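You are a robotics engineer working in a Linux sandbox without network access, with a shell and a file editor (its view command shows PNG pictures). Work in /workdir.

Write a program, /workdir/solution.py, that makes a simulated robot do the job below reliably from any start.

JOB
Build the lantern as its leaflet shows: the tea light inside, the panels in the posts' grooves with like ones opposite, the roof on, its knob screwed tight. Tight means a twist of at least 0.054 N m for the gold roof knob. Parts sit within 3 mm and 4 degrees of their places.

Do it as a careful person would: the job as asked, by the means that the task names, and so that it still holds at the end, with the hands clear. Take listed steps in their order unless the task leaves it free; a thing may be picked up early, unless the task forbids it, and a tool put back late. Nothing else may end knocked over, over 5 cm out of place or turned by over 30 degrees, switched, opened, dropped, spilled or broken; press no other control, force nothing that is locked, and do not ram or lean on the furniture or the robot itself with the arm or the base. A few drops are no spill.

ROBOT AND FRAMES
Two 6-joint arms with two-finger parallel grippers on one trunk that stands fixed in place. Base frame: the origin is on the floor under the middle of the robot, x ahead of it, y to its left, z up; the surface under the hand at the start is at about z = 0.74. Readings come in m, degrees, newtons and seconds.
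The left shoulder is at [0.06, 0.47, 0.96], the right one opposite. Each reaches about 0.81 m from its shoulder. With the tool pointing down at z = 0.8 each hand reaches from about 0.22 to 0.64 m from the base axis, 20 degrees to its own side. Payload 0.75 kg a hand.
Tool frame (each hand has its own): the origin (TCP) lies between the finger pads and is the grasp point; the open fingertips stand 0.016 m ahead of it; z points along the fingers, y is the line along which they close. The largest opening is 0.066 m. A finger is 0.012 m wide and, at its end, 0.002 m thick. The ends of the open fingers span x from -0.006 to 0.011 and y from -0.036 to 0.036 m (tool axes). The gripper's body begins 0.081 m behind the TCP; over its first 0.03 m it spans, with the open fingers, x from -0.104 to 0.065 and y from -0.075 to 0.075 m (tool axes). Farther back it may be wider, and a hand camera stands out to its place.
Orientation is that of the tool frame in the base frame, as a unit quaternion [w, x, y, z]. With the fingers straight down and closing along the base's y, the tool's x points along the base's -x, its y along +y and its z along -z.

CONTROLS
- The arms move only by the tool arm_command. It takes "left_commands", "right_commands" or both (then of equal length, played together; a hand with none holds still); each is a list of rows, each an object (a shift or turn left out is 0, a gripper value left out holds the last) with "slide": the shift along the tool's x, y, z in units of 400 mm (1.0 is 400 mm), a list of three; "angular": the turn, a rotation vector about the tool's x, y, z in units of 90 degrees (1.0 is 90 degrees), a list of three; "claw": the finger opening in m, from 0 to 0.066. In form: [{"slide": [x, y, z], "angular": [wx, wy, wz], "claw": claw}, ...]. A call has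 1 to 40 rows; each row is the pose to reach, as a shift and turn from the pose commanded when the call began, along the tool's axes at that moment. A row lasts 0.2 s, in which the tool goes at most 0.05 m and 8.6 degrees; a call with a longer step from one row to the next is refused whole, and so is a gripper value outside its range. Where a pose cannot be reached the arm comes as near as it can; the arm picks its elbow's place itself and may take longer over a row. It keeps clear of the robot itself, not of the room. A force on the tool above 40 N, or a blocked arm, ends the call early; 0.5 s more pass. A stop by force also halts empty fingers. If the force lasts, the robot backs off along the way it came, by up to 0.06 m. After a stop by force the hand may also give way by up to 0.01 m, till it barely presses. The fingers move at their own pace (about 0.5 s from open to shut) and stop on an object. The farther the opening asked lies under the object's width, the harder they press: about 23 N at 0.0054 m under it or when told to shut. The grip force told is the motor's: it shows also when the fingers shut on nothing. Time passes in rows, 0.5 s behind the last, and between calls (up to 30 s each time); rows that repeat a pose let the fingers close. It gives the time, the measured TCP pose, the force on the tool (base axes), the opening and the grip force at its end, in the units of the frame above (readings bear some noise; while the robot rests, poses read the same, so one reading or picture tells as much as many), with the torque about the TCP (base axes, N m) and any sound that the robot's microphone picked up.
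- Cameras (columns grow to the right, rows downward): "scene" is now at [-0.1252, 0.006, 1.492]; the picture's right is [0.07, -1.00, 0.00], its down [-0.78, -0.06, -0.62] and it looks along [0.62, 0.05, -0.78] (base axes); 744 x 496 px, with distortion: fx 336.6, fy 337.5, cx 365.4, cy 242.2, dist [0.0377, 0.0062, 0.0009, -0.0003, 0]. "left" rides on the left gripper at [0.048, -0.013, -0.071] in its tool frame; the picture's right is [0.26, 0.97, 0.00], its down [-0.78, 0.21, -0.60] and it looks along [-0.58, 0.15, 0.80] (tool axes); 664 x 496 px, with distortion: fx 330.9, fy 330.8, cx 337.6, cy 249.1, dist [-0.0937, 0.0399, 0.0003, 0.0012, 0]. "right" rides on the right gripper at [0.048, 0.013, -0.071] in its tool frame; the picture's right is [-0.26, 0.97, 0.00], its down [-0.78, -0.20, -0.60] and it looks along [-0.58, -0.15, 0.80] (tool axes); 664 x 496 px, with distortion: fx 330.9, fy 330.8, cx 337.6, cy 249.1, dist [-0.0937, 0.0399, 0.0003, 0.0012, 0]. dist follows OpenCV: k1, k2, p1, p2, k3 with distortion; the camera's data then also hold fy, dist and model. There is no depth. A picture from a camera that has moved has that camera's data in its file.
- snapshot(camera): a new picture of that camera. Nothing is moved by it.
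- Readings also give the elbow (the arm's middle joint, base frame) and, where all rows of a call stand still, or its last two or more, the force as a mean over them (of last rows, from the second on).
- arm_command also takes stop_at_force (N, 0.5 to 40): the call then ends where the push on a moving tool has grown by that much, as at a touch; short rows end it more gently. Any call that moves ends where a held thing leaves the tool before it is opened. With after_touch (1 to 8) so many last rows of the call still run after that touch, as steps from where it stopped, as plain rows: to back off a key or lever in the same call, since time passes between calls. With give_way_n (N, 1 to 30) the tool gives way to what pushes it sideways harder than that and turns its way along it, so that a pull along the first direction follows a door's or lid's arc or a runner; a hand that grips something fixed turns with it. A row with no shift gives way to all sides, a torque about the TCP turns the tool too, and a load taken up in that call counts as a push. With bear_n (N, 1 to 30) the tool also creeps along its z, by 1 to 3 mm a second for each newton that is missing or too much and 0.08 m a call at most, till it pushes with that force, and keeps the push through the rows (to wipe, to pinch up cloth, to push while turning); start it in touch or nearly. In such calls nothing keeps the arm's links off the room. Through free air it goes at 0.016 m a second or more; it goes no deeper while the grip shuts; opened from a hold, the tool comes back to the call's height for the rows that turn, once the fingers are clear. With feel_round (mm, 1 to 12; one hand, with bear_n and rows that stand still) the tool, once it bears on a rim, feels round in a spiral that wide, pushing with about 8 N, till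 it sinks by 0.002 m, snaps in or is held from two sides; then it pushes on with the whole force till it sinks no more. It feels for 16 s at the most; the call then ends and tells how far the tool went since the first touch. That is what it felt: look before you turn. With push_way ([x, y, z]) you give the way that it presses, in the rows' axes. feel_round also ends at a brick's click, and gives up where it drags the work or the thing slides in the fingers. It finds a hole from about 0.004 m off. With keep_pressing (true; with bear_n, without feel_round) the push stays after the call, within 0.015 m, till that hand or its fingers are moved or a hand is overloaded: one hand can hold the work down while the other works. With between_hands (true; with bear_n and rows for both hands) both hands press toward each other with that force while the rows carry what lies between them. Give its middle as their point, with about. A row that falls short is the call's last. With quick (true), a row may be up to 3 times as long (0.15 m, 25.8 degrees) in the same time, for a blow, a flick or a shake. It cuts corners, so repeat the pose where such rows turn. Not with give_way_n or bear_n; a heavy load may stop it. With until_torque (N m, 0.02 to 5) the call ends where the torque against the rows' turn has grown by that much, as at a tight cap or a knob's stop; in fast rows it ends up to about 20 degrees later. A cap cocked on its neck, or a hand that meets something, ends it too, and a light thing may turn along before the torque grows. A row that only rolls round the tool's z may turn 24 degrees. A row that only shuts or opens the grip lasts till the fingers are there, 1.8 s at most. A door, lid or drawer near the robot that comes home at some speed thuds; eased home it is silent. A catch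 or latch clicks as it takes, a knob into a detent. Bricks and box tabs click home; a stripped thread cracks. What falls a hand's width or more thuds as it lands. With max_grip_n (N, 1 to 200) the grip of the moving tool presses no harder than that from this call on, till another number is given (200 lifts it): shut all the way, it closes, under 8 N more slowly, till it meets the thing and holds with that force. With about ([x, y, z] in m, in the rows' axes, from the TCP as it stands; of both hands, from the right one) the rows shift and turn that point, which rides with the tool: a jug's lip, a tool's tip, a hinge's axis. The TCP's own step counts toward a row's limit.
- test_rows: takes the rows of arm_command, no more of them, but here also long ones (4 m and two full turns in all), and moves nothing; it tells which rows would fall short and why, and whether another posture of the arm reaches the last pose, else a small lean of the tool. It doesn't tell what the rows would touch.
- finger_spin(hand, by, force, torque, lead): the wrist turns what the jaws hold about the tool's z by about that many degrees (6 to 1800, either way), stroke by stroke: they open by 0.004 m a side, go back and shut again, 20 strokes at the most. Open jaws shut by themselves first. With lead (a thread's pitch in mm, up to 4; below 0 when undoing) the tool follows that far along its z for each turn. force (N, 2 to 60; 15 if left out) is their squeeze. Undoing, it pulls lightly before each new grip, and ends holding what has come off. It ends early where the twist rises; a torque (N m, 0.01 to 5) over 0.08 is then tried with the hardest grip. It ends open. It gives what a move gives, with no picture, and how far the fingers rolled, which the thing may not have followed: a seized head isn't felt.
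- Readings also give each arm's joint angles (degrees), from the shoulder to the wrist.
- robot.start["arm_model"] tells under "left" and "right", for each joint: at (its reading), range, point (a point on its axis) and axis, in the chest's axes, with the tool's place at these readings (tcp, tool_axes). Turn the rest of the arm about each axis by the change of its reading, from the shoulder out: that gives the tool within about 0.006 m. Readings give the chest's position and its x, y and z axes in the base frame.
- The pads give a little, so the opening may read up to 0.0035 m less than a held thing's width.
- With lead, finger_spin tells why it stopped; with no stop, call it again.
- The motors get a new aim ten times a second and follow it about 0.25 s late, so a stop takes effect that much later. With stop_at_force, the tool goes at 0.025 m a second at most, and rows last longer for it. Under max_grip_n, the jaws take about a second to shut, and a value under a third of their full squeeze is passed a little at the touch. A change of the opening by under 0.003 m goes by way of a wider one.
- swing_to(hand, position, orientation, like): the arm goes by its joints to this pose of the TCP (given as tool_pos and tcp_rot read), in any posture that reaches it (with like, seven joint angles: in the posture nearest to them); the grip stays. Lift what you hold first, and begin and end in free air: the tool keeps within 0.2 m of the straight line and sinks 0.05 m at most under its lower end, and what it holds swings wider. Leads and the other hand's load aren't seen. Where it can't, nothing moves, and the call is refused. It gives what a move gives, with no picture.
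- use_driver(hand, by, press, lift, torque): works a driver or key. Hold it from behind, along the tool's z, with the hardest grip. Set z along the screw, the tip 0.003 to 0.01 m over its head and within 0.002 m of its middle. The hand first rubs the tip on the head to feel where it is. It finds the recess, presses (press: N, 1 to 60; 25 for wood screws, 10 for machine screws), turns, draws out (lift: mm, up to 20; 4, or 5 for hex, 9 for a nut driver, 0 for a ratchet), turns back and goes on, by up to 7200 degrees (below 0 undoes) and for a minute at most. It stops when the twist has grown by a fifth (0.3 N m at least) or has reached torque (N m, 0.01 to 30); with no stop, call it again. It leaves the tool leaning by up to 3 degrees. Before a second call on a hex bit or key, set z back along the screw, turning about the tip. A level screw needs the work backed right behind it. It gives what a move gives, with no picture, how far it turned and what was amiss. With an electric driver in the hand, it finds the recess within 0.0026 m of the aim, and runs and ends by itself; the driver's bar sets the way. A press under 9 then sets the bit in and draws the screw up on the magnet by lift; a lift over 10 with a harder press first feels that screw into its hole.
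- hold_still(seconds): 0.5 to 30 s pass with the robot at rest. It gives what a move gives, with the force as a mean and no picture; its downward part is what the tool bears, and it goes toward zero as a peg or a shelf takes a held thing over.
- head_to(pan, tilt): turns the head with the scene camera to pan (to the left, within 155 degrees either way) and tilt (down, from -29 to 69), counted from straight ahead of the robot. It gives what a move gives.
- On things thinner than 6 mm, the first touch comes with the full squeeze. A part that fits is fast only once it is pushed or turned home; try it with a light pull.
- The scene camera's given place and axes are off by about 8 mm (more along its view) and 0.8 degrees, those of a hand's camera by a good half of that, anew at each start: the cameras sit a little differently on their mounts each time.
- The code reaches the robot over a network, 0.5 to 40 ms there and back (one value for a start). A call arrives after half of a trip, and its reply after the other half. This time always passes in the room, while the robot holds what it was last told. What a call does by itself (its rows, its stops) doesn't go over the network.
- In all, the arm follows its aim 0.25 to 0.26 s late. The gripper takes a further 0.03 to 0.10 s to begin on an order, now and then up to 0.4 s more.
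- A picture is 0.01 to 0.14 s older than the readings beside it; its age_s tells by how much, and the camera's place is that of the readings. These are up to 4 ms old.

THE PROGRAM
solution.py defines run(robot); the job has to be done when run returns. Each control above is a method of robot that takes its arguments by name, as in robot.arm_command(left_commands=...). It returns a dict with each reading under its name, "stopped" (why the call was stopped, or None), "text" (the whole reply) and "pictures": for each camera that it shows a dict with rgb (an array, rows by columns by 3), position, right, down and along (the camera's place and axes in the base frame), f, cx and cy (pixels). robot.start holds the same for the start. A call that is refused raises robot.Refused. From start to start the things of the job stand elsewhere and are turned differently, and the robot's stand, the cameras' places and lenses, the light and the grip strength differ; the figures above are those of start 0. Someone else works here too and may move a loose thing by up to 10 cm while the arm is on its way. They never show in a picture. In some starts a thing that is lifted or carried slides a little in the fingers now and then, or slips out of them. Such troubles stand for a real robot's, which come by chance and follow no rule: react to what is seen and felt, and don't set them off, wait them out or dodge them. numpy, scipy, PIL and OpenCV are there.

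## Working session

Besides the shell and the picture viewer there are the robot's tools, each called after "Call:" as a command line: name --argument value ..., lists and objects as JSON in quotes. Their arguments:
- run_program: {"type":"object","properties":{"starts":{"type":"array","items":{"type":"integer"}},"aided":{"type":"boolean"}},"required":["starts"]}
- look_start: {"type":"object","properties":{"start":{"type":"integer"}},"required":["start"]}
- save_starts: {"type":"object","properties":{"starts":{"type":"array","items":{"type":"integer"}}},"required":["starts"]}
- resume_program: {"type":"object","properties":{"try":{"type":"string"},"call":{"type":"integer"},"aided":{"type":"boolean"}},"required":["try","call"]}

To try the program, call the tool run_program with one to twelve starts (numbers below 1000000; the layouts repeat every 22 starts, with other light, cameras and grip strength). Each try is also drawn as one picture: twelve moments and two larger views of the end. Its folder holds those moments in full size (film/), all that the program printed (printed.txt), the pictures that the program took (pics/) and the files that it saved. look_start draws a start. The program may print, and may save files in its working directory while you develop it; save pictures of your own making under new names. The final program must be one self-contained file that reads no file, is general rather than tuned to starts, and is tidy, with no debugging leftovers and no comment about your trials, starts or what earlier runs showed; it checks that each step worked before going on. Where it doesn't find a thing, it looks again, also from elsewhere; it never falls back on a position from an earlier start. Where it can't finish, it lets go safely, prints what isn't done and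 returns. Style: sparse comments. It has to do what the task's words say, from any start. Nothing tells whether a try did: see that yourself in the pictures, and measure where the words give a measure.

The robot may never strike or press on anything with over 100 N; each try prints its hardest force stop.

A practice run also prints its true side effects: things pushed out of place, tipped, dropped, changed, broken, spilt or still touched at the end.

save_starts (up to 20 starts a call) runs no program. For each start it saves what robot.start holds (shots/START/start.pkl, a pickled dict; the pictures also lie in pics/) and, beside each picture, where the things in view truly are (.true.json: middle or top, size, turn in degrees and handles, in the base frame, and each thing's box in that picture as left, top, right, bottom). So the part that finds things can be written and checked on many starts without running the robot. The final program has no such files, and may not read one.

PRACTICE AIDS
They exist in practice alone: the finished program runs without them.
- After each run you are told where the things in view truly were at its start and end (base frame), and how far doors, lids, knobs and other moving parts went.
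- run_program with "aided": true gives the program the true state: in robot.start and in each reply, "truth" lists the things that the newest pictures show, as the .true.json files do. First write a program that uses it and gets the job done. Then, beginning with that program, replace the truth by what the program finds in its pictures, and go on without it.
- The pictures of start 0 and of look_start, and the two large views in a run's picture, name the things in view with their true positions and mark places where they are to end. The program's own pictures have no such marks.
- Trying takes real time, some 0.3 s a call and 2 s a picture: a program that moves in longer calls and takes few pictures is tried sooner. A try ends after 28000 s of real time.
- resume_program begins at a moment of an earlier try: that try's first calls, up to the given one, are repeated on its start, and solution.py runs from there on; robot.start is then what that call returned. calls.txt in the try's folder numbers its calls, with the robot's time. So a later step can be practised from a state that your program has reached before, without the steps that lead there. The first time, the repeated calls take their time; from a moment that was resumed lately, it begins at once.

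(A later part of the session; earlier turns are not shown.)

```bash
cd /workdir/dev; cat p1_core.py
```

```text
"""Builds the lantern kit. Poses are 4x4 matrices in the frame of the project board's top face."""
import contextlib
import copy
import itertools
import math

import cv2
import numpy as np
from scipy.spatial import ConvexHull, cKDTree
from scipy.spatial.transform import Rotation

TABLE_HEIGHT = 0.74
BOARD = np.array([0.33, 0.72, 0.012])
GRID = 0.0254
BASE_SIDE, BASE_TOP = 0.116, 0.018
NEST = np.array([0.04, 0.0, 0.0])
UP, LEVEL = np.array([0.0, 0.0, 1.0]), np.eye(3)[:2]
# log(red / green) and log(blue / green) under neutral light, and how far shading spreads them
HUES = {"blue": (-0.31, 0.30, 0.13), "green": (-0.47, -0.11, 0.16), "wood": (0.15, -0.24, 0.11),
        "gold": (0.16, -0.53, 0.15), "white": (0.0, -0.03, 0.08), "red": (0.8, -0.05, 0.3)}


class Trouble(Exception):
    """A step did not work out."""


class OutOfReach(Trouble):
    """No grip of this arm serves."""


# ---------------------------------------------------------------- geometry

def pose(p=(0, 0, 0), R=None):
    T = np.eye(4)
    T[:3, 3] = p
    if R is not None:
        T[:3, :3] = R
    return T


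def spin(v):
    return Rotation.from_rotvec(v).as_matrix()


def turn_of(R):
    return Rotation.from_matrix(R).as_rotvec()


def about(axis, degrees):
    """Rotation matrices about a coordinate axis, for one angle or an array of them."""
    a = np.radians(degrees)
    R = np.zeros(np.shape(a) + (3, 3))
    i, j = (axis + 1) % 3, (axis + 2) % 3
    R[..., axis, axis] = 1
    R[..., i, i] = R[..., j, j] = np.cos(a)
    R[..., j, i] = np.sin(a)
    R[..., i, j] = -np.sin(a)
    return R


def inv(T):
    return np.linalg.inv(T)


def twist(v):
    return pose(v[3:], spin(v[:3]))


def gap(A, B):
    """The turn and shift, in the common frame's axes, that take pose A to pose B."""
    return np.concatenate([turn_of(B[..., :3, :3] @ np.swapaxes(A[..., :3, :3], -1, -2)),
                           B[..., :3, 3] - A[..., :3, 3]], -1)


def nudged(T, v):
    return pose(T[:3, 3] + v[3:], spin(v[:3]) @ T[:3, :3])


def shifted(T, d):
    return pose(T[:3, 3] + d, T[:3, :3])


def moved(T, points):
    return np.asarray(points) @ T[:3, :3].T + T[:3, 3]


def unit(v):
    return v / np.maximum(np.linalg.norm(v, axis=-1, keepdims=True), 1e-12)


def upright(p, yaw=0.0):
    return pose(p, about(2, yaw))


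def yaw_of(T):
    return math.degrees(math.atan2(T[1, 0] - T[0, 1], T[0, 0] + T[1, 1]))


def tilt_of(T):
    return math.degrees(math.acos(np.clip(T[2, 2], -1, 1)))


def wrap(a, period=360.0):
    return (a + period / 2) % period - period / 2


def hand_axes(yaw, lean=0.0, roll=0.0):
    """Fingers down, camera on the side opposite to yaw; lean swings them toward yaw, roll sideways."""
    return about(2, yaw) @ about(0, roll) @ about(1, 180.0 - lean)


# ---------------------------------------------------------------- cameras

class Picture:
    def __init__(self, data, T=None):
        self.rgb = np.ascontiguousarray(data["rgb"][..., :3])
        self.K = np.array([[data["f"], 0, data["cx"]], [0, data.get("fy", data["f"]), data["cy"]], [0, 0, 1.0]])
        self.dist = np.array(data.get("dist", np.zeros(5)), float)
        u, _, vt = np.linalg.svd(np.array([data["right"], data["down"], data["along"]], float).T)
        self.told = pose(data["position"], u @ vt)
        self.T = self.told if T is None else T
        self.soft = cv2.GaussianBlur(self.rgb.astype(np.float32), (0, 0), 0.7)
        r, g, b = np.moveaxis(np.log(self.soft + 6), -1, 0)
        self.hue = np.dstack([r - g, b - g])
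        # the board, by far the bluest thing in the room, sets the white balance
        blueness = (b - r) * (g > 3.9)
        level = np.quantile(blueness, 0.995)
        if level > 0.35:
            for _ in range(3):
                board = np.abs(blueness - level) < 0.15
                level = np.median(blueness[board])
            self.hue += np.float32(HUES["blue"][:2]) - np.median(self.hue[board], 0)
        dark = (self.soft.max(2) < 74) & (np.abs(self.hue).max(2) < 0.17)
        dark = cv2.morphologyEx(dark.astype(np.uint8), cv2.MORPH_OPEN, np.ones((5, 5), np.uint8))
        self.robot = cv2.dilate(dark, np.ones((5, 5), np.uint8)) > 0

    def project(self, points):
        X = (np.asarray(points) - self.T[:3, 3]) @ self.T[:3, :3]
        x, y = np.moveaxis(X[..., :2] / np.maximum(X[..., 2:], 1e-4), -1, 0)
        k1, k2, p1, p2 = self.dist[:4]
        r2 = np.minimum(x * x + y * y, 4.0)
        k = 1 + k1 * r2 + k2 * r2 * r2
        return np.stack([self.K[0, 0] * (x * k + 2 * p1 * x * y + p2 * (r2 + 2 * x * x)) + self.K[0, 2],
                         self.K[1, 1] * (y * k + 2 * p2 * x * y + p1 * (r2 + 2 * y * y)) + self.K[1, 2]], -1)

    def rays(self, uv):
        """Directions in the camera's own axes."""
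        uv = np.asarray(uv, float).reshape(-1, 1, 2)
        n = cv2.undistortPointsIter(uv, self.K, self.dist, None, None, (3, 12, 1e-7)).reshape(-1, 2)
        return np.c_[n, np.ones(len(n))]

    def on_level(self, uv, z):
        d = self.rays(uv) @ self.T[:3, :3].T
        return self.T[:3, 3] + d * ((z - self.T[2, 3]) / np.minimum(d[:, 2:], -1e-3))

    def inside(self, uv, margin=0):
        h, w = self.rgb.shape[:2]
        return (uv[..., 0] >= margin) & (uv[..., 0] <= w - 1 - margin) & \
               (uv[..., 1] >= margin) & (uv[..., 1] <= h - 1 - margin)

    def blue(self):
        r, b = np.moveaxis(self.hue, -1, 0)
        return (b - r > 0.3) & (b > 0.13) & (self.soft[..., 2] > 30)

    def green(self):
        r, b = np.moveaxis(self.hue, -1, 0)
        return (r < -0.24) & (b < -0.03) & (self.soft[..., 1] > 22)


def likeness(hue, like):
    """How nearly these hues are of the given kind, from 0 to 1."""
    like = np.asarray(like)
    return 1 / (1 + (((hue - like[..., :2]) ** 2).sum(-1) / like[..., 2] ** 2 / 2) ** 2)


def sample(image, uv):
    uv = uv.astype(np.float32)
    return cv2.remap(image, uv[..., 0], uv[..., 1], cv2.INTER_LINEAR, borderMode=cv2.BORDER_REPLICATE)


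def pixels(mask, step=1):
    v, u = np.nonzero(mask[::step, ::step])
    return np.c_[u, v] * float(step)


def grid_marks(pic):
    """Points on the board's printed lines, with the lines' normals in the picture."""
    m = cv2.morphologyEx(pic.blue().astype(np.uint8), cv2.MORPH_CLOSE, np.ones((5, 5), np.uint8))
    m = cv2.erode(m, np.ones((7, 7), np.uint8), borderValue=0) > 0
    g = cv2.GaussianBlur(np.log(pic.rgb[..., :2].astype(np.float32).sum(2) + 10), (0, 0), 1.2)
    gy, gx = np.gradient(g)
    gxy, gxx = np.gradient(gx)
    gyy = np.gradient(gy, axis=0)
    jxx, jyy, jxy = (cv2.GaussianBlur(v * m, (0, 0), 3.0) for v in (gx * gx, gy * gy, gx * gy))
    angle = 0.5 * np.arctan2(2 * jxy[m], (jxx - jyy)[m])
    straight = np.hypot(2 * jxy[m], (jxx - jyy)[m]) > 0.55 * (jxx + jyy)[m]
    n = np.c_[np.cos(angle), np.sin(angle)]
    bend = gxx[m] * n[:, 0] ** 2 + 2 * gxy[m] * n[:, 0] * n[:, 1] + gyy[m] * n[:, 1] ** 2
    off = n * (-(gx[m] * n[:, 0] + gy[m] * n[:, 1]) / np.minimum(bend, -1e-6))[:, None]
    ok = straight & (bend < -0.007) & (np.abs(off).max(1, initial=0) < 0.55)
    return (pixels(m) + off)[ok], n[ok]


def locate_by_grid(pic, sure):
    """The camera's pose from the board's grid, in the cell nearest to pic.T, and its information matrix."""
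    uv, n = grid_marks(pic)
    if len(uv) < 150:
        return None
    ray, beside = pic.rays(uv), pic.rays(uv + n)
    plane = unit(np.cross(ray, pic.rays(uv + n[:, ::-1] * [-1, 1])))
    R, t = pic.T[:3, :3], pic.T[:3, 3]
    keep = unit(ray @ R.T)[:, 2] < -0.25
    ray, beside, plane = ray[keep], beside[keep], plane[keep]
    for scale in (0.12, 0.08, 0.05, 0.03, 0.02, 0.02, None)[6 if sure else 0:]:
        M = plane @ R.T
        along = np.abs(M[:, :2]).argmin(1)
        r = M[np.arange(len(M)), along]
        if scale:
            J = np.cross(M, np.eye(3)[along])
            Jw = J.T / (1 + (r / scale) ** 2) ** 2
            R = spin(-np.linalg.solve(Jw @ J + 0.05 * np.eye(3), Jw @ r)) @ R
    keep = np.abs(r) < 0.1
    ray, beside, k = ray[keep], beside[keep], 1 - along[keep]
    if len(k) < 120:
        return None
    i = np.arange(len(k))

    def level(rays):
        d = rays @ R.T
        return d[:, :2] / -d[:, 2:]

    far = np.linalg.norm(level(ray) - 0.6 * np.median(level(ray), 0), axis=1)
    rank = far.argsort().argsort() / len(far)
    heights = t[2] + np.arange(-1, 1.01, 0.025) * (0.008 if sure else 0.04)
    waves = np.exp(2j * np.pi / GRID * np.outer(heights, level(ray)[i, k]) - (far / np.quantile(far, 0.45)) ** 2)
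    waves = np.c_[waves[:, k == 0].sum(1), waves[:, k == 1].sum(1)]
    best = np.abs(waves).sum(1).argmax()
    t = np.r_[-np.angle(waves[best]) / 2 / np.pi * GRID, heights[best]]
    for share, scale in ((.25, 4), (.25, 2), (.4, 2), (.6, 2), (.8, 1.5), (1, 1.5), (1, 1), (1, .6), (1, .5), (1, .5)):
        d, u = ray @ R.T, level(ray)[i, k]
        per_metre = 1 / (t[2] * np.abs(level(beside)[i, k] - u))
        r = wrap(t[k] + t[2] * u, GRID) * per_metre
        slope = np.c_[np.eye(2)[k], u]
        J = np.c_[np.cross(d, slope) * (t[2] / -d[:, 2:]), slope] * per_metre[:, None]
        Jw = J.T * (rank <= share) / (1 + (r / scale) ** 2) ** 2
        step = -np.linalg.solve(Jw @ J + np.diag([1e3] * 3 + [1e4] * 3), Jw @ r)
        R, t = spin(step[:3]) @ R, t + step[3:]
    good = np.abs(r) < 1
    if good.mean() < 0.8 or min((good & (k == 0)).sum(), (good & (k == 1)).sum()) < 30:
        return None
    t[:2] = pic.T[:2, 3] + wrap(t[:2] - pic.T[:2, 3], GRID)
    return pose(t, R), Jw @ J


def settle_cell(pic):
    """Shifts pic.T by whole grid cells until the board's outline and the green base lie where they belong."""
    blue, green = pic.on_level(pixels(pic.blue(), 3), 0)[:, :2], pixels(pic.green(), 3)
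    if len(green) < 100:
        return False
    green = pic.on_level(green, BASE_TOP)[:, :2]
    cells = np.array(list(itertools.product(range(-2, 3), repeat=2))) * GRID

    def on_base(xy):
        return (np.abs(xy - NEST[:2]).max(1) < BASE_SIDE / 2).sum()

    scores = np.array([on_base(green + c) - on_base(blue + c)
                       - (np.abs(blue + c) > BOARD[:2] / 2 + 0.003).any(1).sum() for c in cells])
    pic.T = shifted(pic.T, np.r_[cells[scores.argmax()], 0])
    return scores.max() > 100


# ---------------------------------------------------------------- arms

UPPER_ARM, FOREARM, HAND = np.array([0.05955, 0, 0.3]), 0.3, 0.19974
LIMITS = np.array([[-170, 170], [-100, 68], [10, 172], [-170, 170], [-100, 121], [-171, 171]], float)
SAG = np.array([0, 0.186, 0.073, 0.45, 0.1, 0])
COMPLIANCE = np.array([0.33, 0.19, 0.2, 0.8, 0.28, 2.0])
BAND = np.array([0.19, 0.7, 0.45, 0.25, 0.28, 0.33])
BAND_PER_LOAD = np.array([0, 0.065, 0, 0, 0, 0])
# base turn and shift, joint offsets, camera mount turn and shift, flex of shoulder and elbow, the board's last slide
CAL_SPREAD = np.r_[[0.015] * 6, 1.5, 1.0, 1.0, 3.0, 2.0, 3.0, [0.007] * 3, [0.004] * 3, 0.05, 0.15,
                   0.006, 0.006, 0.02, 0.01, 0.01, 0.0015]


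class Arm:
    def __init__(self, name, start):
        self.name = name
        self.sign = -1.0 if name == "left" else 1.0
        model, chest = start["arm_model"][name], np.array(start["chest position"])
        self.shoulder = chest + model["point"][1]
        tool = pose(chest + model["tcp"], np.array(model["tool_axes"]).T)
        mount = inv(tool) @ Picture(start["pictures"][name]).told
        self.told_mount = pose(mount[:3, 3], Rotation.from_matrix(mount[:3, :3]).as_matrix())
        self.told_stand = np.eye(4)
        self.cal = np.zeros(len(CAL_SPREAD))
        self.sights = []
        self.read(start)
        self.aim = self.relax()
        self.trim = np.zeros((3, 6))

    def chain(self, q):
        """Elbow, wrist, tool pose and joint axes as the motors tell them, in the robot's frame."""
        s = self.sign
        R0 = about(2, s * q[..., 0])
        R1 = R0 @ about(1, q[..., 1])
        R2 = R1 @ about(1, q[..., 2])
        R3 = R2 @ about(2, s * q[..., 3])
        R = R3 @ about(1, q[..., 4]) @ about(2, s * q[..., 5])
        elbow = self.shoulder + R1 @ UPPER_ARM
        wrist = elbow + R2[..., 2] * FOREARM
        T = np.zeros(q.shape[:-1] + (4, 4))
        T[..., :3, :3], T[..., :3, 3], T[..., 3, 3] = R, wrist + R[..., 2] * HAND, 1
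        return elbow, wrist, T, (s * R0[..., 2], R0[..., 1], R0[..., 1], s * R2[..., 2], R3[..., 1], s * R[..., 2])

    def loads(self, q):
        elbow, wrist, T, axes = self.chain(q)
        hand = 0.9 * 0.095 * T[..., :3, 2]
        fore = hand + (0.9 + 0.75 * 0.55) * (wrist - elbow)
        whole = fore + (0.9 + 0.75 + 0.8 * 0.68) * (elbow - self.shoulder)
        return np.stack([(a * np.cross(m, -9.81 * UP)).sum(-1)
                         for a, m in zip(axes, (whole, whole, fore, hand, hand, hand))], -1)

    def sag(self, q):
        return SAG * self.loads(q)

    def band(self, q):
        return BAND + BAND_PER_LOAD * np.abs(self.loads(q))

    def give(self, q, force):
        """How far the joints yield when the tool pushes with this force."""
        elbow, wrist, T, axes = self.chain(q)
        force = force @ self.stand()[:3, :3]
        return COMPLIANCE * np.stack([(a * np.cross(T[..., :3, 3] - p, force)).sum(-1) for a, p in
                                      zip(axes, (self.shoulder, self.shoulder, elbow, wrist, wrist, wrist))], -1)

    def read(self, reply):
        """Takes over the readings; the tool's pose sharpens the rounded joint angles."""
        told = np.array(reply[self.name + "_joint angles"], float)[[0, 1, 3, 4, 5, 6]]
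        w, x, y, z = reply[self.name + "_tcp_rot"]
        T = pose(reply[self.name + "_tool_pos"], Rotation.from_quat([x, y, z, w]).as_matrix())
        near = self.chain(told + np.vstack([np.zeros(6), 0.01 * np.eye(6)]))[2]
        weight = 1 / np.array([6e-4] * 3 + [5e-5] * 3)
        J = (gap(near[0], near[1:]) / 0.01 * weight).T
        self.q = told + np.linalg.solve(J.T @ J + np.eye(6) / 0.03 ** 2, J.T @ (gap(near[0], T) * weight))
        self.width = reply[self.name + "_gripper_width"]
        self.force = np.array(reply[self.name + "_ft_force"], float)
        self.torque = np.array(reply[self.name + "_ft_torque"], float)

    def stand(self, cal=None):
        cal = self.cal if cal is None else cal
        return self.told_stand @ pose(self.shoulder) @ twist(cal[:6]) @ pose(-self.shoulder)

    def mount(self, cal=None):
        return self.told_mount @ twist((self.cal if cal is None else cal)[12:18])

    def slack(self, q, cal):
        return cal[6:12] + np.r_[0, cal[18:20], 0, 0, 0] * (self.loads(q) - [0, 7, 3.7, 0, 0, 0])

    def tool(self, q=None, cal=None):
        """Where the tool truly is at these readings."""
        q, cal = self.q if q is None else q, self.cal if cal is None else cal
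        return self.stand(cal) @ self.chain(q + self.slack(q, cal))[2]

    def camera(self, q=None):
        return self.tool(q) @ self.mount()

    def solve(self, T):
        """Readings that put the tool at these poses, and by how many degrees they keep within the limits."""
        T = inv(self.stand()) @ T
        w = T[..., :3, 3] - T[..., :3, 2] * HAND - self.shoulder
        upper, crook = np.linalg.norm(UPPER_ARM), math.atan2(UPPER_ARM[0], UPPER_ARM[2])
        cos = ((w * w).sum(-1) - upper ** 2 - FOREARM ** 2) / (2 * upper * FOREARM)
        bend = np.arccos(np.clip(cos, -1, 0.985))
        waist = np.degrees(np.arctan2(w[..., 1], w[..., 0]))
        lift = np.degrees(np.arctan2(np.hypot(w[..., 0], w[..., 1]), w[..., 2]) - crook
                          - np.arctan2(FOREARM * np.sin(bend), upper + FOREARM * np.cos(bend)))
        elbow = np.degrees(bend + crook)
        M = np.swapaxes(about(2, waist) @ about(1, lift + elbow), -1, -2) @ T[..., :3, :3]
        q = np.stack([self.sign * waist, lift, elbow, self.sign * np.degrees(np.arctan2(M[..., 1, 2], M[..., 0, 2])),
                      np.degrees(np.arccos(np.clip(M[..., 2, 2], -1, 1))),
                      self.sign * np.degrees(np.arctan2(M[..., 2, 1], -M[..., 2, 0]))], -1)
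        q = q - self.slack(q - self.cal[6:12], self.cal)
        q[..., 5] = wrap(q[..., 5])
        room = np.minimum(q - LIMITS[:, 0], LIMITS[:, 1] - q).min(-1)
        return q, np.minimum(np.minimum(room, q[..., 4] - 12), 300 * (0.985 - cos))

    def learn(self, T, information):
        """Refits the arm's errors to all camera poses seen so far, trusting the newest most."""
        self.sights = self.sights[:8] + self.sights[8:][-40:] + [(self.q, T, np.linalg.inv(information) * 4, False)]
        q, seen, spread, earlier = (np.array(v) for v in zip(*self.sights))
        floor = np.tile([0.0015] * 3 + [0.0005] * 3, (len(q), 1))
        floor[-1] /= 12
        white = np.linalg.inv(np.linalg.cholesky(spread + floor[:, :, None] ** 2 * np.eye(6)))

        def misfit(cal):
            now = np.where(earlier[:, None, None], twist(cal[20:]) @ seen, seen)
            return (white @ gap(self.tool(q, cal) @ self.mount(cal), now)[..., None]).ravel()

        for _ in range(3 if (~earlier).sum() < 6 else 1):
            r = misfit(self.cal)
            J = np.array([misfit(self.cal + d) - r for d in np.diag(CAL_SPREAD * 1e-3)]).T * 1e3
            self.cal = self.cal - CAL_SPREAD * np.linalg.solve(J.T @ J + np.eye(len(CAL_SPREAD)),
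                                                               J.T @ r + self.cal / CAL_SPREAD)

    def rebase(self, M):
        """Carries the calibration over to a board that has moved by M."""
        last = twist(self.cal[20:])
        self.sights = [(q, inv(M) @ (last @ T if earlier else T), spread, True) for q, T, spread, earlier in self.sights]
        self.told_stand = inv(M) @ self.told_stand
        self.cal[20:] = 0

    def aims_for(self, path, start=None, push=(0, 0, 0)):
        """Motor aims that make the soft, sticky joints follow this path of readings while the push changes to this one."""
        anchor, aims = self.q if start is None else start, []
        lead = self.aim - anchor + self.sag(anchor) - self.give(anchor, self.push)
        pushes = np.linspace(self.push, push, len(path) + 1)[1:]
        self.push = pushes[-1]
        idle = np.abs(path - anchor).max(0) < 0.11
        path, lead = np.where(idle, anchor, path), np.where(idle, self.trim[1:].mean(0), lead)
        self.way = self.way * ~idle
        for q, sag, band in zip(path, self.sag(path), self.band(path)):
            going = np.abs(q - anchor) > 0.04
            way = np.where(going, np.sign(q - anchor), self.way)
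            usual = way * band + self.trim[way.astype(int), range(6)]
            keeps = (way == self.way) & (np.abs(lead - usual) < 0.35 * band)
            lead = np.where(going & ~keeps, usual, lead)
            anchor, self.way = np.where(going, q, anchor), way
            aims.append(q - sag + lead)
        return np.array(aims) + self.give(path, pushes)

    def relax(self):
        """The aim at which the arm stays where it is and pushes on nothing."""
        self.way, self.push = np.zeros(6), np.zeros(3)
        return self.q - self.sag(self.q)

    def adapt(self, gains):
        """Learns from a free move how far each joint trails its aim."""
        excess = self.aim - self.q + self.sag(self.q) - self.way * self.band(self.q)
        index = self.way.astype(int), range(6)
        self.trim[index] += gains * np.clip(excess - self.trim[index], -0.7, 0.7)

    def rows(self, aims, claw=None):
        T = inv(self.chain(self.aim)[2]) @ self.chain(np.asarray(aims))[2]
        rows = [{"slide": (t[:3, 3] / 0.4).round(8).tolist(), "angular": (turn_of(t[:3, :3]) / (math.pi / 2)).round(8).tolist()}
                for t in T]
        return rows if claw is None else [dict(row, claw=float(claw)) for row in rows]

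    def spaced(self, aims):
        """The same aims with more put in wherever a step is too long for one row."""
        out, last = [], self.aim
        for aim in aims:
            n = 1
            while True:
                part = last + np.outer(np.arange(n + 1) / n, aim - last)
                T = self.chain(part)[2]
                step = gap(T[:-1], T[1:])
                if np.linalg.norm(step[:, 3:], axis=1).max() < 0.048 and np.linalg.norm(step[:, :3], axis=1).max() < 0.145:
                    break
                n += 1
            out.extend(part[1:])
            last = aim
        return np.array(out)
```

```bash
cd /workdir/dev; cat p2_parts.py p3_plan.py
```

```text
# ---------------------------------------------------------------- parts

def box(size, centre=(0, 0, 0)):
    return np.array(list(itertools.product((-0.5, 0.5), repeat=3))) * size + centre


def ring(sides, width, z, centre=(0, 0)):
    """A regular polygon of this width across its flats."""
    a = (np.arange(sides) + 0.5) * 2 * math.pi / sides
    return np.c_[np.c_[np.cos(a), np.sin(a)] * width / 2 / math.cos(math.pi / sides) + centre, np.full(sides, z)]


def stack(sides, *levels):
    return np.vstack([ring(sides, *level) for level in levels])


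def closed(line):
    return np.vstack([line, line[:1]])


class Shape:
    """Convex solids and the rims of hollows in them (in mm), with points along all their edges."""

    def __init__(self, solids, rims=(), step=1.5, fewest=1):
        self.planes, edges = [], []
        for corners, colour in solids:
            hull = ConvexHull(corners)
            normal = hull.equations[:, :3]
            self.planes.append(np.unique(hull.equations.round(5) + 0.0, axis=0) * [1, 1, 1, 1e-3])
            for i, k in np.argwhere(hull.neighbors > np.arange(len(normal))[:, None]):
                j = hull.neighbors[i, k]
                if normal[i] @ normal[j] < 0.9999:
                    a, b = corners[np.delete(hull.simplices[i], k)]
                    if np.cross(normal[i], normal[j]) @ (b - a) < 0:
                        a, b = b, a
                    edges.append((a, b, normal[i], normal[j], HUES[colour]))
        for line, normal, colour in rims:
            edges += [(b, a, normal, normal, HUES[colour]) for a, b in zip(np.array(line), np.array(line)[1:])]
        rows = []
        for a, b, *rest in edges:
            length = np.linalg.norm(b - a)
            n = max(fewest, round(length / step))
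            rows += [((a + (b - a) * (k + 0.5) / n) / 1e3, (b - a) / length, length / n / 1e3, *rest) for k in range(n)]
        # seen from outside, the first face lies to the left of the tangent
        self.points, self.tangents, self.spacing, self.first, self.second, self.hues = map(np.array, zip(*rows))
        self.solids = [corners / 1e3 for corners, _ in solids]
        self.corners = np.vstack(self.solids)
        self.bounds = [(np.ptp(c, axis=0) / 2e3, (c.max(0) + c.min(0)) / 2e3) for c, _ in solids]
        self.middle = (self.corners.max(0) + self.corners.min(0)) / 2
        self.radius = np.linalg.norm(self.corners - self.middle, axis=1).max()

    def hides(self, T, points, eye, grown=-0.0002):
        """Which of these points the shape, at pose T, hides from the eye."""
        back = inv(T)
        p = moved(back, points)
        way = moved(back, eye) - p
        near = np.linalg.norm(np.cross(self.middle - p, unit(way)), axis=1) < self.radius + abs(grown)
        hidden = np.zeros(len(p), bool)
        for planes in self.planes if near.any() else ():
            out, rate = p[near] @ planes[:, :3].T + planes[:, 3] - grown, way[near] @ planes[:, :3].T
            t = -out / np.where(np.abs(rate) < 1e-9, 1e-9, rate)
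            hidden[near] |= np.where(rate <= -1e-9, t, 0).max(1, initial=0) < np.where(rate > -1e-9, t, 1).min(1, initial=1)
        return hidden

    def distance(self, T, points):
        """A close lower bound on how far these points are from the shape at pose T."""
        p = moved(inv(T), points)
        least = np.full(p.shape[:-1], np.inf)
        for planes, (half, centre) in zip(self.planes, self.bounds):
            out = np.abs(p - centre) - half
            d = np.sqrt((np.maximum(out, 0) ** 2).sum(-1)) + np.minimum(out.max(-1), 0)
            near = d < 0.04
            d[near] = np.maximum(d[near], (p[near] @ planes[:, :3].T + planes[:, 3]).max(-1, initial=-1))
            least = np.minimum(least, d)
        return least


def block(x, y, z, colour="wood"):
    return np.array(list(itertools.product(x, y, z)), float), colour


def post_shape():
    """Grooves face -x and -y; the origin is under the tenon."""
    rims = []
    for turn in (np.eye(3), about(2, 90)):
        for line, normal in (([(-8, 1.7, 110), (-8, 1.7, 22)], (-1, 0, 0)), ([(-8, -1.7, 22), (-8, -1.7, 110)], (-1, 0, 0)),
                             ([(-8, -2.3, 113), (-3, -2.3, 113), (-3, 2.3, 113), (-8, 2.3, 113)], UP)):
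            rims.append((np.array(line) @ turn.T, turn @ normal, "wood"))
    return Shape([(stack(4, (16, 13), (16, 113)), "wood"), (stack(4, (7.6, 0), (10, 1.2), (10, 20)), "wood")], rims, 1.2)


def panel_shape(colour):
    """The plate's normal is x; its lower corners taper."""
    outline = ((35.5, 0), (38.5, 6), (38.5, 96))
    return Shape([(np.array([(x, s * y, z) for x in (-1.25, 1.25) for s in (-1, 1) for y, z in outline]), colour)], fewest=5)


CORNERS = [np.array(c) for c in ((1, 1), (-1, 1), (-1, -1), (1, -1))]
POST, PANELS = post_shape(), {colour: panel_shape(colour) for colour in ("white", "red")}
BASE = Shape([(stack(4, (116, 0), (116, 18)), "green")],
             [(closed(ring(4, 10.5, 18, 42 * c)), UP, "green") for c in CORNERS] + [(closed(ring(24, 39.6, 18)), UP, "green")], 2.5)
LIGHT = Shape([(stack(24, (37.8, 0), (37.8, 19.2)), "white"), (stack(12, (5, 18), (9, 25.7), (1, 38)), "gold")])
ROOF = Shape([(stack(4, (113.8, 0), (113.8, 10)), "green"), (stack(4, (113.8, 10), (28, 34)), "green"),
              (stack(4, (29.8, 32), (29.8, 50.5)), "white"), (stack(12, (5.5, 48), (5.5, 58.5)), "gold")], step=3)
KNOB = Shape([(stack(24, (17.8, 0), (17.8, 14)), "gold"),
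              (stack(24, (24.8, 11.8), (24.8, 22), (16, 28), (4, 30.3)), "gold")], step=1)
RACK_SEATS = [(-0.09, -0.145 - 0.05 * k, 0.001) for k in range(4)]
STAND_SEATS = [(0.1, -0.15, 0), (0.1, 0.15, 0), (0.06, -0.27, 0), (0.06, 0.27, 0)]
PLATE, PLATE_TOP = (Shape([block((-165, 165), (-360, 360), (-depth, 0), "blue")], step=6) for depth in (12, 0.1))
HOLDERS = [Shape([block((-105, -75), (-315, -125), (0, 14))], step=4),
           Shape([block((-26.5, 106.5), (-66.5, 66.5), (0, 8))], step=50)] + \
          [Shape([block((1e3 * x - 10, 1e3 * x + 10), (1e3 * y - 30, 1e3 * y + 30), (0, 16))], step=4) for x, y, _ in STAND_SEATS]
TABLE = Shape([block((-1500, 1500), (-1500, 1500), (-50, -12))], step=1000)
# what stands behind and beside the board's own place, and the robot's stand in the robot's frame
SURROUNDINGS = Shape([block((200, 900), (-300, 1200), (-12, 270)), block((104, 230), (379, 505), (-12, 64)),
                      block((94, 110), (395, 485), (55, 65)),
                      block((-300, 300), (465, 1200), (-12, -4))], step=1000)
ROBOT_STAND = Shape([block((-400, 185), (-800, 800), (0, 865)), block((-40, 150), (-560, -380), (0, 1000)),
                     block((-40, 150), (380, 560), (0, 1000))], step=1000)
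HAND_BULK = Shape([block((-30, 30), (-60, 60), (-70, 16)), block((-114, 65), (-78, 78), (-138, -70)),
                   block((-40, 40), (-40, 40), (-240, -138))], step=1000)
LINK_BULK = Shape([block((-45, 45), (-45, 45), (-45, 320))], step=1000)


# ---------------------------------------------------------------- finding a shape's pose from its edges

class Edges:
    """The edge points of a shape that a picture should show, and the colour steps found across each."""

    def __init__(self, shape, T, pic, others):
        eye, R = pic.T[:3, 3], T[:3, :3]
        view = unit(moved(inv(T), eye) - shape.points)
        a, b = (view * shape.first).sum(1), (view * shape.second).sum(1)
        bend = (shape.first * shape.second).sum(1)
        rim, outline = bend > 0.99995, (a > 0) != (b > 0)
        i = np.nonzero(outline | (np.minimum(a, b) > 0.12) & (rim | (bend < 0.7)))[0]
        points = moved(T, shape.points[i])
        self.expected = len(i)
        shown = ((points - eye) @ pic.T[:3, 2] > 0.02) & pic.inside(pic.project(points), 4)
        for other, at in [(shape, T), *others]:
            shown[shown] = ~other.hides(at, points[shown], eye, -0.0002 if at is T else 0.0004)
        i, self.points = i[shown], points[shown]
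        self.pic, self.rim, self.outline, self.hues = pic, rim[i], outline[i], shape.hues[i]
        self.uv = pic.project(self.points)
        along = (pic.project(self.points + shape.tangents[i] @ R.T * 1e-4) - self.uv) * 1e4
        self.weight = np.minimum(1, np.linalg.norm(along, axis=1) * shape.spacing[i] / 2.5)
        self.out = unit(along)[:, ::-1] * [-1, 1] * np.where(a[i] > 0, 1, -1)[:, None]
        m, n = cKDTree(self.uv).query_pairs(3.5, output_type="ndarray").T
        across = np.abs(((self.uv[m] - self.uv[n]) * self.out[m]).sum(1))
        blend = (np.abs((self.out[m] * self.out[n]).sum(1)) > 0.95) & (across > 0.4) & (across < 2.6) \
            & (self.outline[m] != self.outline[n])
        blend = np.r_[m[blend], n[blend]]
        self.weight[blend] *= 0.5 * self.outline[blend]
        self.shift = np.stack([((pic.project(self.points + d) - self.uv) * self.out).sum(1) * 1e4 for d in 1e-4 * np.eye(3)], 1)

    def search(self, span):
        """Keeps the offsets (pixels) and strengths of the best steps within this span."""
        d = np.arange(-span - 4, span + 4.1, 0.5)
        uv = self.uv[:, None] + d[:, None] * self.out[:, None]
        side = self.out[:, None, ::-1] * [-1.2, 1.2]
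        before, on, after = (sample(self.pic.soft, uv + k * side) for k in (-1, 0, 1))
        colour = (before + on + after) / 3
        step = np.zeros_like(colour)
        step[:, 1:-1] = colour[:, 2:] - colour[:, :-2]
        size = np.sqrt((step ** 2).sum(2) + 4 * ((step - step.mean(2, keepdims=True)) ** 2).sum(2))
        straight = (step ** 2).sum(2) / ((step ** 2).sum(2) + (((after - before) / 2.4) ** 2).sum(2) + 1)
        like = likeness(sample(self.pic.hue, uv), self.hues[:, None])
        inner, outer = np.roll(like, 5, 1), np.roll(like, -5, 1)
        kind = np.where(self.outline[:, None], 1 - 0.6 * outer,
                        np.where(self.rim[:, None], np.where(step.sum(2) < 0, 1, 1 - outer), 0.7 * outer))
        blocked = (sample(self.pic.robot.view(np.uint8), uv) > 0) | ~self.pic.inside(uv, 2)
        lower, upper = np.roll(size, 1, 1), np.roll(size, -1, 1)
        peak = (size > lower) & (size >= upper) & (np.abs(d) <= span) & ~blocked
        strength = peak * np.tanh(size / (colour.mean(2) + 25) / 0.13) * straight ** 2 * (0.05 + 0.95 * inner) * kind
        offset = d + 0.25 * (upper - lower) / np.maximum(2 * size - lower - upper, 1e-6)
        best = np.argsort(-strength, 1)[:, :5]
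        self.offsets, self.strengths = np.take_along_axis(offset, best, 1), np.take_along_axis(strength, best, 1)
        self.open = ~blocked[:, len(d) // 2]


class Fit:
    """The pose of a shape that best explains some pictures, given a guess and its spread.

    The spread's columns are the turns and shifts, in the shape's own axes, that are to be expected."""

    def __init__(self, shape, guess, spread, pics, others=()):
        self.T, self.support, self.seen, self.score = guess, 0.0, 0.0, 0.0
        self.spread = self.given = spread
        n, rng = spread.shape[1], np.random.default_rng(0)
        x, wide = np.zeros(n), 1.0
        for stage in range(4):
            views = [e for e in (Edges(shape, self.T, pic, others) for pic in pics) if len(e.uv)]
            if not views:
                return
            R = self.T[:3, :3]
            J = np.vstack([np.c_[np.cross(e.points - self.T[:3, 3], e.shift) @ R, e.shift @ R] for e in views]) @ spread
            reach = np.quantile(np.linalg.norm(J, axis=1), 0.8) * wide
            for e in views:
                e.search(int(np.clip(3 * reach + 3, 4, 60)))
            offsets, strengths, weight, free = (np.concatenate([getattr(e, k) for e in views])
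                                                for k in ("offsets", "strengths", "weight", "open"))
            move = np.zeros(n)
            while reach > 0.7:
                move = self.best_draw(J, offsets, strengths * weight[:, None], x, move + wide * rng.normal(size=(700, n)),
                                      max(1.0, reach / 3))
                wide, reach = wide * 0.55, reach * 0.55
                if stage < 2 and reach > 2 and np.abs(J @ move).max() > 12:
                    break
            for blur in (1.3, 1.0, 0.8, 0.8):
                miss = offsets - (J @ move)[:, None]
                share = strengths * np.exp(-0.5 * (miss / blur) ** 2)
                share *= weight[:, None] / (share.sum(1, keepdims=True) + 0.15)
                information = (J.T * share.sum(1)) @ J + np.eye(n)
                move = move + np.linalg.solve(information, J.T @ (share * miss).sum(1) - x - move)
            x = x + move
            self.T = guess @ twist(spread @ x)
            if stage and reach <= 0.7 and np.abs(J @ move).max() < 1:
                break
        match = np.minimum(1, 2 * (strengths * np.exp(-0.5 * (offsets - (J @ move)[:, None]) ** 2)).max(1))
        self.seen = (weight * free).sum()
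        self.score = (weight * match).sum()
        self.support = self.score / max(self.seen, 8)
        self.spread = spread @ np.linalg.cholesky(np.linalg.inv(information))
        self.views = views

    @staticmethod
    def best_draw(J, offsets, strengths, x, draws, blur):
        d = np.arange(-130, 131) / 2
        table = (strengths[..., None] * np.exp(-0.5 * ((offsets[..., None] - d) / blur) ** 2)).max(1)
        draws[0] = draws.mean(0)
        where = np.clip(2 * J @ draws.T + 130.5, 0, 260).astype(int)
        return draws[(np.take_along_axis(table, where, 1).sum(0) - 0.5 * ((x + draws) ** 2).sum(1)).argmax()]


def play(turn=(0, 0, 0), shift=(0, 0, 0), pivot=(0, 0, 0)):
    """A spread: turns (degrees) about a pivot and shifts (mm) along the shape's axes."""
    spread = np.diag(np.r_[np.radians(turn), np.array(shift) / 1e3])
    spread[3:, :3] = np.cross(pivot, spread[:3, :3].T).T
    return spread[:, spread.any(0)]


# ---------------------------------------------------------------- planning

PAD = np.array([0.0025, 0.0, 0.011])


def hand_balls():
    """Balls that fill the gripper: centre, radius and the side to which each moves as the fingers open."""
    balls, z = [], 14.5
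    while z > -62:
        s = (16 - z) / 68
        r = 1.5 + 12 * min(s, 1)
        low, high = -5 - 23 * s + r, 10.5 + 19.5 * s - r
        balls += [(x, side * r, z, r, side) for side in (-1, 1) for x in np.linspace(low, high, math.ceil((high - low) / r / 1.5) + 1)]
        z -= 1.3 * r
    for xs, ys, zs, r in (((-17, 0, 17), np.linspace(-63, 63, 7), (-88,), 20), ((49,), (-13, 0, 13), (-82,), 18),
                          ((-92, -62), (-6, 6), (-116,), 25), ((0,), (0,), (-125, -160, -200), 36)):
        balls += [(*centre, r, 0) for centre in itertools.product(xs, ys, zs)]
    balls = np.array(balls)
    return balls[:, :3] / 1e3, balls[:, 3] / 1e3, np.outer(balls[:, 4], (0, 0.5, 0))


BALLS, BALL_RADII, BALL_TRAVEL = hand_balls()


def grips(spots, yaws, leans, pad=PAD):
    """Tool poses in a part's frame that put the finger pads on one of these spots."""
    axes = [hand_axes(yaw, lean) for yaw in yaws for lean in leans]
    return np.array([pose(spot - R @ pad, R) for spot in np.array(spots) / 1e3 for R in axes])


class Part:
    """A piece of the kit: where it is, how it may be gripped, by what turn it repeats and what patch of colour it makes."""

    def __init__(self, name, shape, width, grips, symmetry, patch, T=None, spot=None, lean=10):
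        self.name, self.shape, self.width, self.grips, self.symmetry, self.patch = name, shape, width, grips, symmetry, patch
        self.T, self.spot, self.lean = T, spot, lean
        self.opening = min(width + 0.016, 0.062)
        self.outline = shape.points[::max(1, len(shape.points) // 120)]
        self.play = self.origin = self.goal = self.seat = None
        self.done = False

    def turns(self, T):
        return [T @ upright((0, 0, 0), yaw) for yaw in range(0, 360, self.symmetry)]

    def lookalikes(self, T):
        """The poses, T first, in which the part has the same outline as at T."""
        return [T @ upright((0, 0, 0), yaw) for yaw in (QUARTERS if self.shape is POST else (0,))]

    def fills(self, opening):
        return max(self.width - 0.0045, 0.0006) < opening < self.width + 0.003

    def seated(self, T, slack=1):
        return self.seat is not None and tilt_of(T) < 3 * slack and \
            np.linalg.norm(moved(T, self.shape.middle) - moved(self.seat, self.shape.middle)) < 0.0028 * slack


QUARTERS, AROUND = range(0, 360, 90), range(0, 360, 15)
SCREWING_GRIPS = grips([(0, 0, 15)], AROUND, (0,), PAD * UP)


def kit():
    leans, wide = range(-40, 50, 5), range(-30, 51, 5)
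    return (Part("tea light", LIGHT, 0.0378, grips([(0, 0, 14), (0, 0, 16.5)], AROUND, wide), 30, ("white", 0.014, 0.02),
                 spot=(-0.09, 0)),
            [Part("post", POST, 0.016, grips([(0, 0, 84)], QUARTERS, leans), 360, ("wood", 0.008, 0.008), pose(seat))
             for seat in RACK_SEATS],
            [Part("panel", PANELS["white"], 0.0025, grips([(0, y, z) for y in (-10, 0, 10) for z in (68, 76)], (90, 270), leans),
                  180, None, pose(seat), lean=-15) for seat in STAND_SEATS],
            Part("roof", ROOF, 0.0298, grips([(0, 0, 42), (0, 0, 45)], QUARTERS, range(-45, 50, 5)), 90, ("green", 0.014, 0.06),
                 spot=(-0.085, 0.17)),
            Part("knob", KNOB, 0.0248, grips([(0, 0, 15)], range(0, 360, 5), wide), 30, ("gold", 0.017, 0.013), spot=(-0.085, 0.07)))


def clearance(arm, q, opening, obstacles, load=None):
    """For each set of joint readings, how far the arm and the points it carries stay from the obstacles."""
    q = np.atleast_2d(q)
    T, stand = arm.tool(q), arm.stand()
    elbow, wrist = (moved(stand, p)[:, None] for p in arm.chain(q + arm.slack(q, arm.cal))[:2])
    local = np.vstack([BALLS + BALL_TRAVEL * opening] + ([] if load is None else [load]))
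    points = np.concatenate([local @ np.swapaxes(T[:, :3, :3], 1, 2) + T[:, None, :3, 3],
                             elbow + (wrist - elbow) * np.linspace(0, 0.85, 7)[:, None]], 1)
    radii = np.r_[BALL_RADII, np.zeros(len(local) - len(BALLS)), [0.04] * 7]
    least = np.full(points.shape[:2], 0.05)
    for shape, at in obstacles:
        near = np.linalg.norm(points - moved(at, shape.middle), axis=2) - radii < shape.radius + 0.05
        if near.any():
            least[near] = np.minimum(least[near], shape.distance(at, points[near]) - np.broadcast_to(radii, near.shape)[near])
    return least.min(1)


def bulk(arm):
    """An arm as obstacles for the other one."""
    stand = arm.stand()
    joints = moved(stand, [arm.shoulder, *arm.chain(arm.q)[:2]])
    links = [pose(a, Rotation.align_vectors([b - a], [UP])[0].as_matrix()) for a, b in zip(joints, joints[1:])]
    return [(HAND_BULK, arm.tool())] + [(LINK_BULK, T) for T in links]


def raised(T, heights):
    """The poses T (one or many), each lifted by each of the heights."""
    T = np.repeat(np.asarray(T)[..., None, :, :], len(heights), -3)
    T[..., 2, 3] += heights
    return T


def strain(q, room):
    """How poorly a posture suits fine work: a stretched arm or a straight wrist follows its aim roughly."""
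    stretch = 1 / np.sin(np.radians(np.maximum(q[..., 2] - 11, 4)) / 2)
    return np.maximum(stretch, 1.4) + (np.maximum(50 - q[..., 4], 0) / 30) ** 2 + np.maximum(8 - room, 0) / 8


def cheapest(costs, extra, patience=400):
    """The index with the least sum of a known cost and a further one that is dear to work out."""
    best, least = None, np.inf
    for flat in np.argsort(costs, axis=None)[:patience]:
        index = np.unravel_index(flat, costs.shape)
        if costs[index] >= least - 0.05:
            break
        total = costs[index] + extra(*index)
        if total < least:
            best, least = index, total
    return best, least


def tightness(room, wanted=0.008):
    return np.inf if room < 0.0012 else 3 * max(1 - room / wanted, 0) ** 2


def plan_move(arm, part, goals, obstacles, rise, options=None, care=1.0):
    """The cost, grip and goal with which this arm best takes the part up and lowers it from rise above a goal."""
    options = part.grips if options is None else options
    pick, pick_room = arm.solve(raised(part.T @ options, (0, 0.012, 0.03, 0.05)))
    put, put_room = arm.solve(raised(np.array(goals)[None] @ options[:, None], np.linspace(0, rise, 4)))
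    lean = -np.degrees(np.arcsin((np.array(goals)[None] @ options[:, None])[..., 2, 0]))
    off_centre = np.linalg.norm(moved(np.eye(4), options[:, :3, :3] @ PAD + options[:, :3, 3])[:, :2], axis=1)
    picking = 0.3 * strain(pick, pick_room)[:, 0] + (np.maximum(48 - pick[:, 0, 2], 0) / 10) ** 2 + 15 * off_centre
    costs = care * strain(put, put_room).mean(-1) + picking[:, None] + ((lean - part.lean) / np.where(lean * part.lean > 0, 35, 20)) ** 2
    costs[(put_room.min(-1) < 0) | (pick_room[:, :3].min(-1) < 0)[:, None]] = np.inf
    pick_costs = {}

    def collisions(i, k):
        if i not in pick_costs:
            pick_costs[i] = tightness(min(clearance(arm, pick[i], part.opening, obstacles).min(),
                                          clearance(arm, pick[i, 1:], part.opening, [(part.shape, part.T)]).min() + 0.004))
        if pick_costs[i] == np.inf:
            return np.inf
        return pick_costs[i] + tightness(clearance(arm, put[i, k], part.width + 0.01, obstacles).min(), 0.005)

    index, cost = cheapest(costs, collisions, 12000)
    return (cost, None, None) if index is None else (cost, options[index[0]], goals[index[1]])


def between(arm, a, b, step=0.015):
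    """Joint readings from a (left out) to b, no farther apart than the step."""
    ends = arm.chain(np.array([a, b]))[2]
    length = max(np.linalg.norm(ends[0, :3, 3] - ends[1, :3, 3]), np.abs(b - a).max() * 0.0035)
    n = max(1, math.ceil(length / step))
    return a + np.outer(np.arange(1, n + 1) / n, b - a)


def plan_path(arm, goal, opening, obstacles, load=None):
    """Joint readings that lead up from where the arm is, across and down to the goal, clear of the obstacles."""
    heights = np.arange(17) * 0.0125
    up, down = (arm.solve(raised(arm.tool(q), heights))[0] for q in (arm.q, goal))
    for column, q in ((up, arm.q), (down, goal)):
        column[:, 5] = np.clip(q[5] + wrap(column[:, 5] - q[5]), *LIMITS[5])
        column[:, 4] = np.maximum(column[:, 4], 8)
    up_room, down_room = (clearance(arm, column, opening, obstacles, load) for column in (up, down))

    def usable(room):
        return [k for k in (0, 2, 4, 7, 10, 13, 16) if room[:k + 1].min() > min(room[0], 0.004) - 0.003]

    best = (-np.inf, None)
    for i, k, hump in sorted(itertools.product(usable(up_room), usable(down_room), (0, 8, 18, 30)),
                             key=lambda c: c[0] + c[1] + 0.8 * c[2]):
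        ends = min(up_room[i], down_room[k])
        if ends <= best[0]:
            continue
        across = between(arm, up[i], down[k])
        across[:, 1] -= hump * np.abs(np.sin(np.pi * np.arange(1, len(across) + 1) / len(across))) ** 0.6
        room = min(ends, clearance(arm, across, opening, obstacles, load).min())
        if room > best[0]:
            best = room, np.vstack([up[1:i + 1][::-2][::-1], across[::-2][::-1], down[:k][::2][::-1]])
        if room > 0.018:
            break
    if best[0] < 0.004:
        raise Trouble("no free way for the arm")
    return best[1]


def plan_view(arm, point, distances, obstacles, screens, side=None):
    """Joint readings from which the hand's camera sees this point, if wanted along a given compass direction."""
    mount = arm.mount()
    sight = mount[:3, :3] @ unit(np.array([0, -0.25, 1]))
    axes = np.array([hand_axes(yaw, lean) for yaw in range(0, 360, 20) for lean in range(-40, 41, 10)])
    T = np.tile(np.eye(4), (len(distances), len(axes), 1, 1))
    T[..., :3, :3] = axes
    eyes = point - np.array(distances)[:, None, None] * (axes @ sight)
    T[..., :3, 3] = eyes - axes @ mount[:3, 3]
    q, room = arm.solve(T)
    way = axes @ sight
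    wanted = -UP if side is None else unit(np.r_[about(2, side)[:2, 0], -1.6])
    costs = 6 * (1 - way @ wanted) + 0.15 * strain(q, room) + np.abs(q - arm.q).max(-1) / 250 + 0.3 * np.arange(len(distances))[:, None]
    costs[room < 2] = np.inf
    probes = point + box((0.024, 0.024, 0.012))

    def hindrance(i, k):
        hidden = np.zeros(len(probes), bool)
        for shape, at in screens:
            hidden |= shape.hides(at, probes, eyes[i, k])
        return 4 * hidden.mean() + tightness(clearance(arm, q[i, k], arm.width, obstacles)[0] - 0.015, 0.02)

    index, _ = cheapest(costs, hindrance)
    if index is None:
        raise Trouble("no place to look from")
    return q[index]
```

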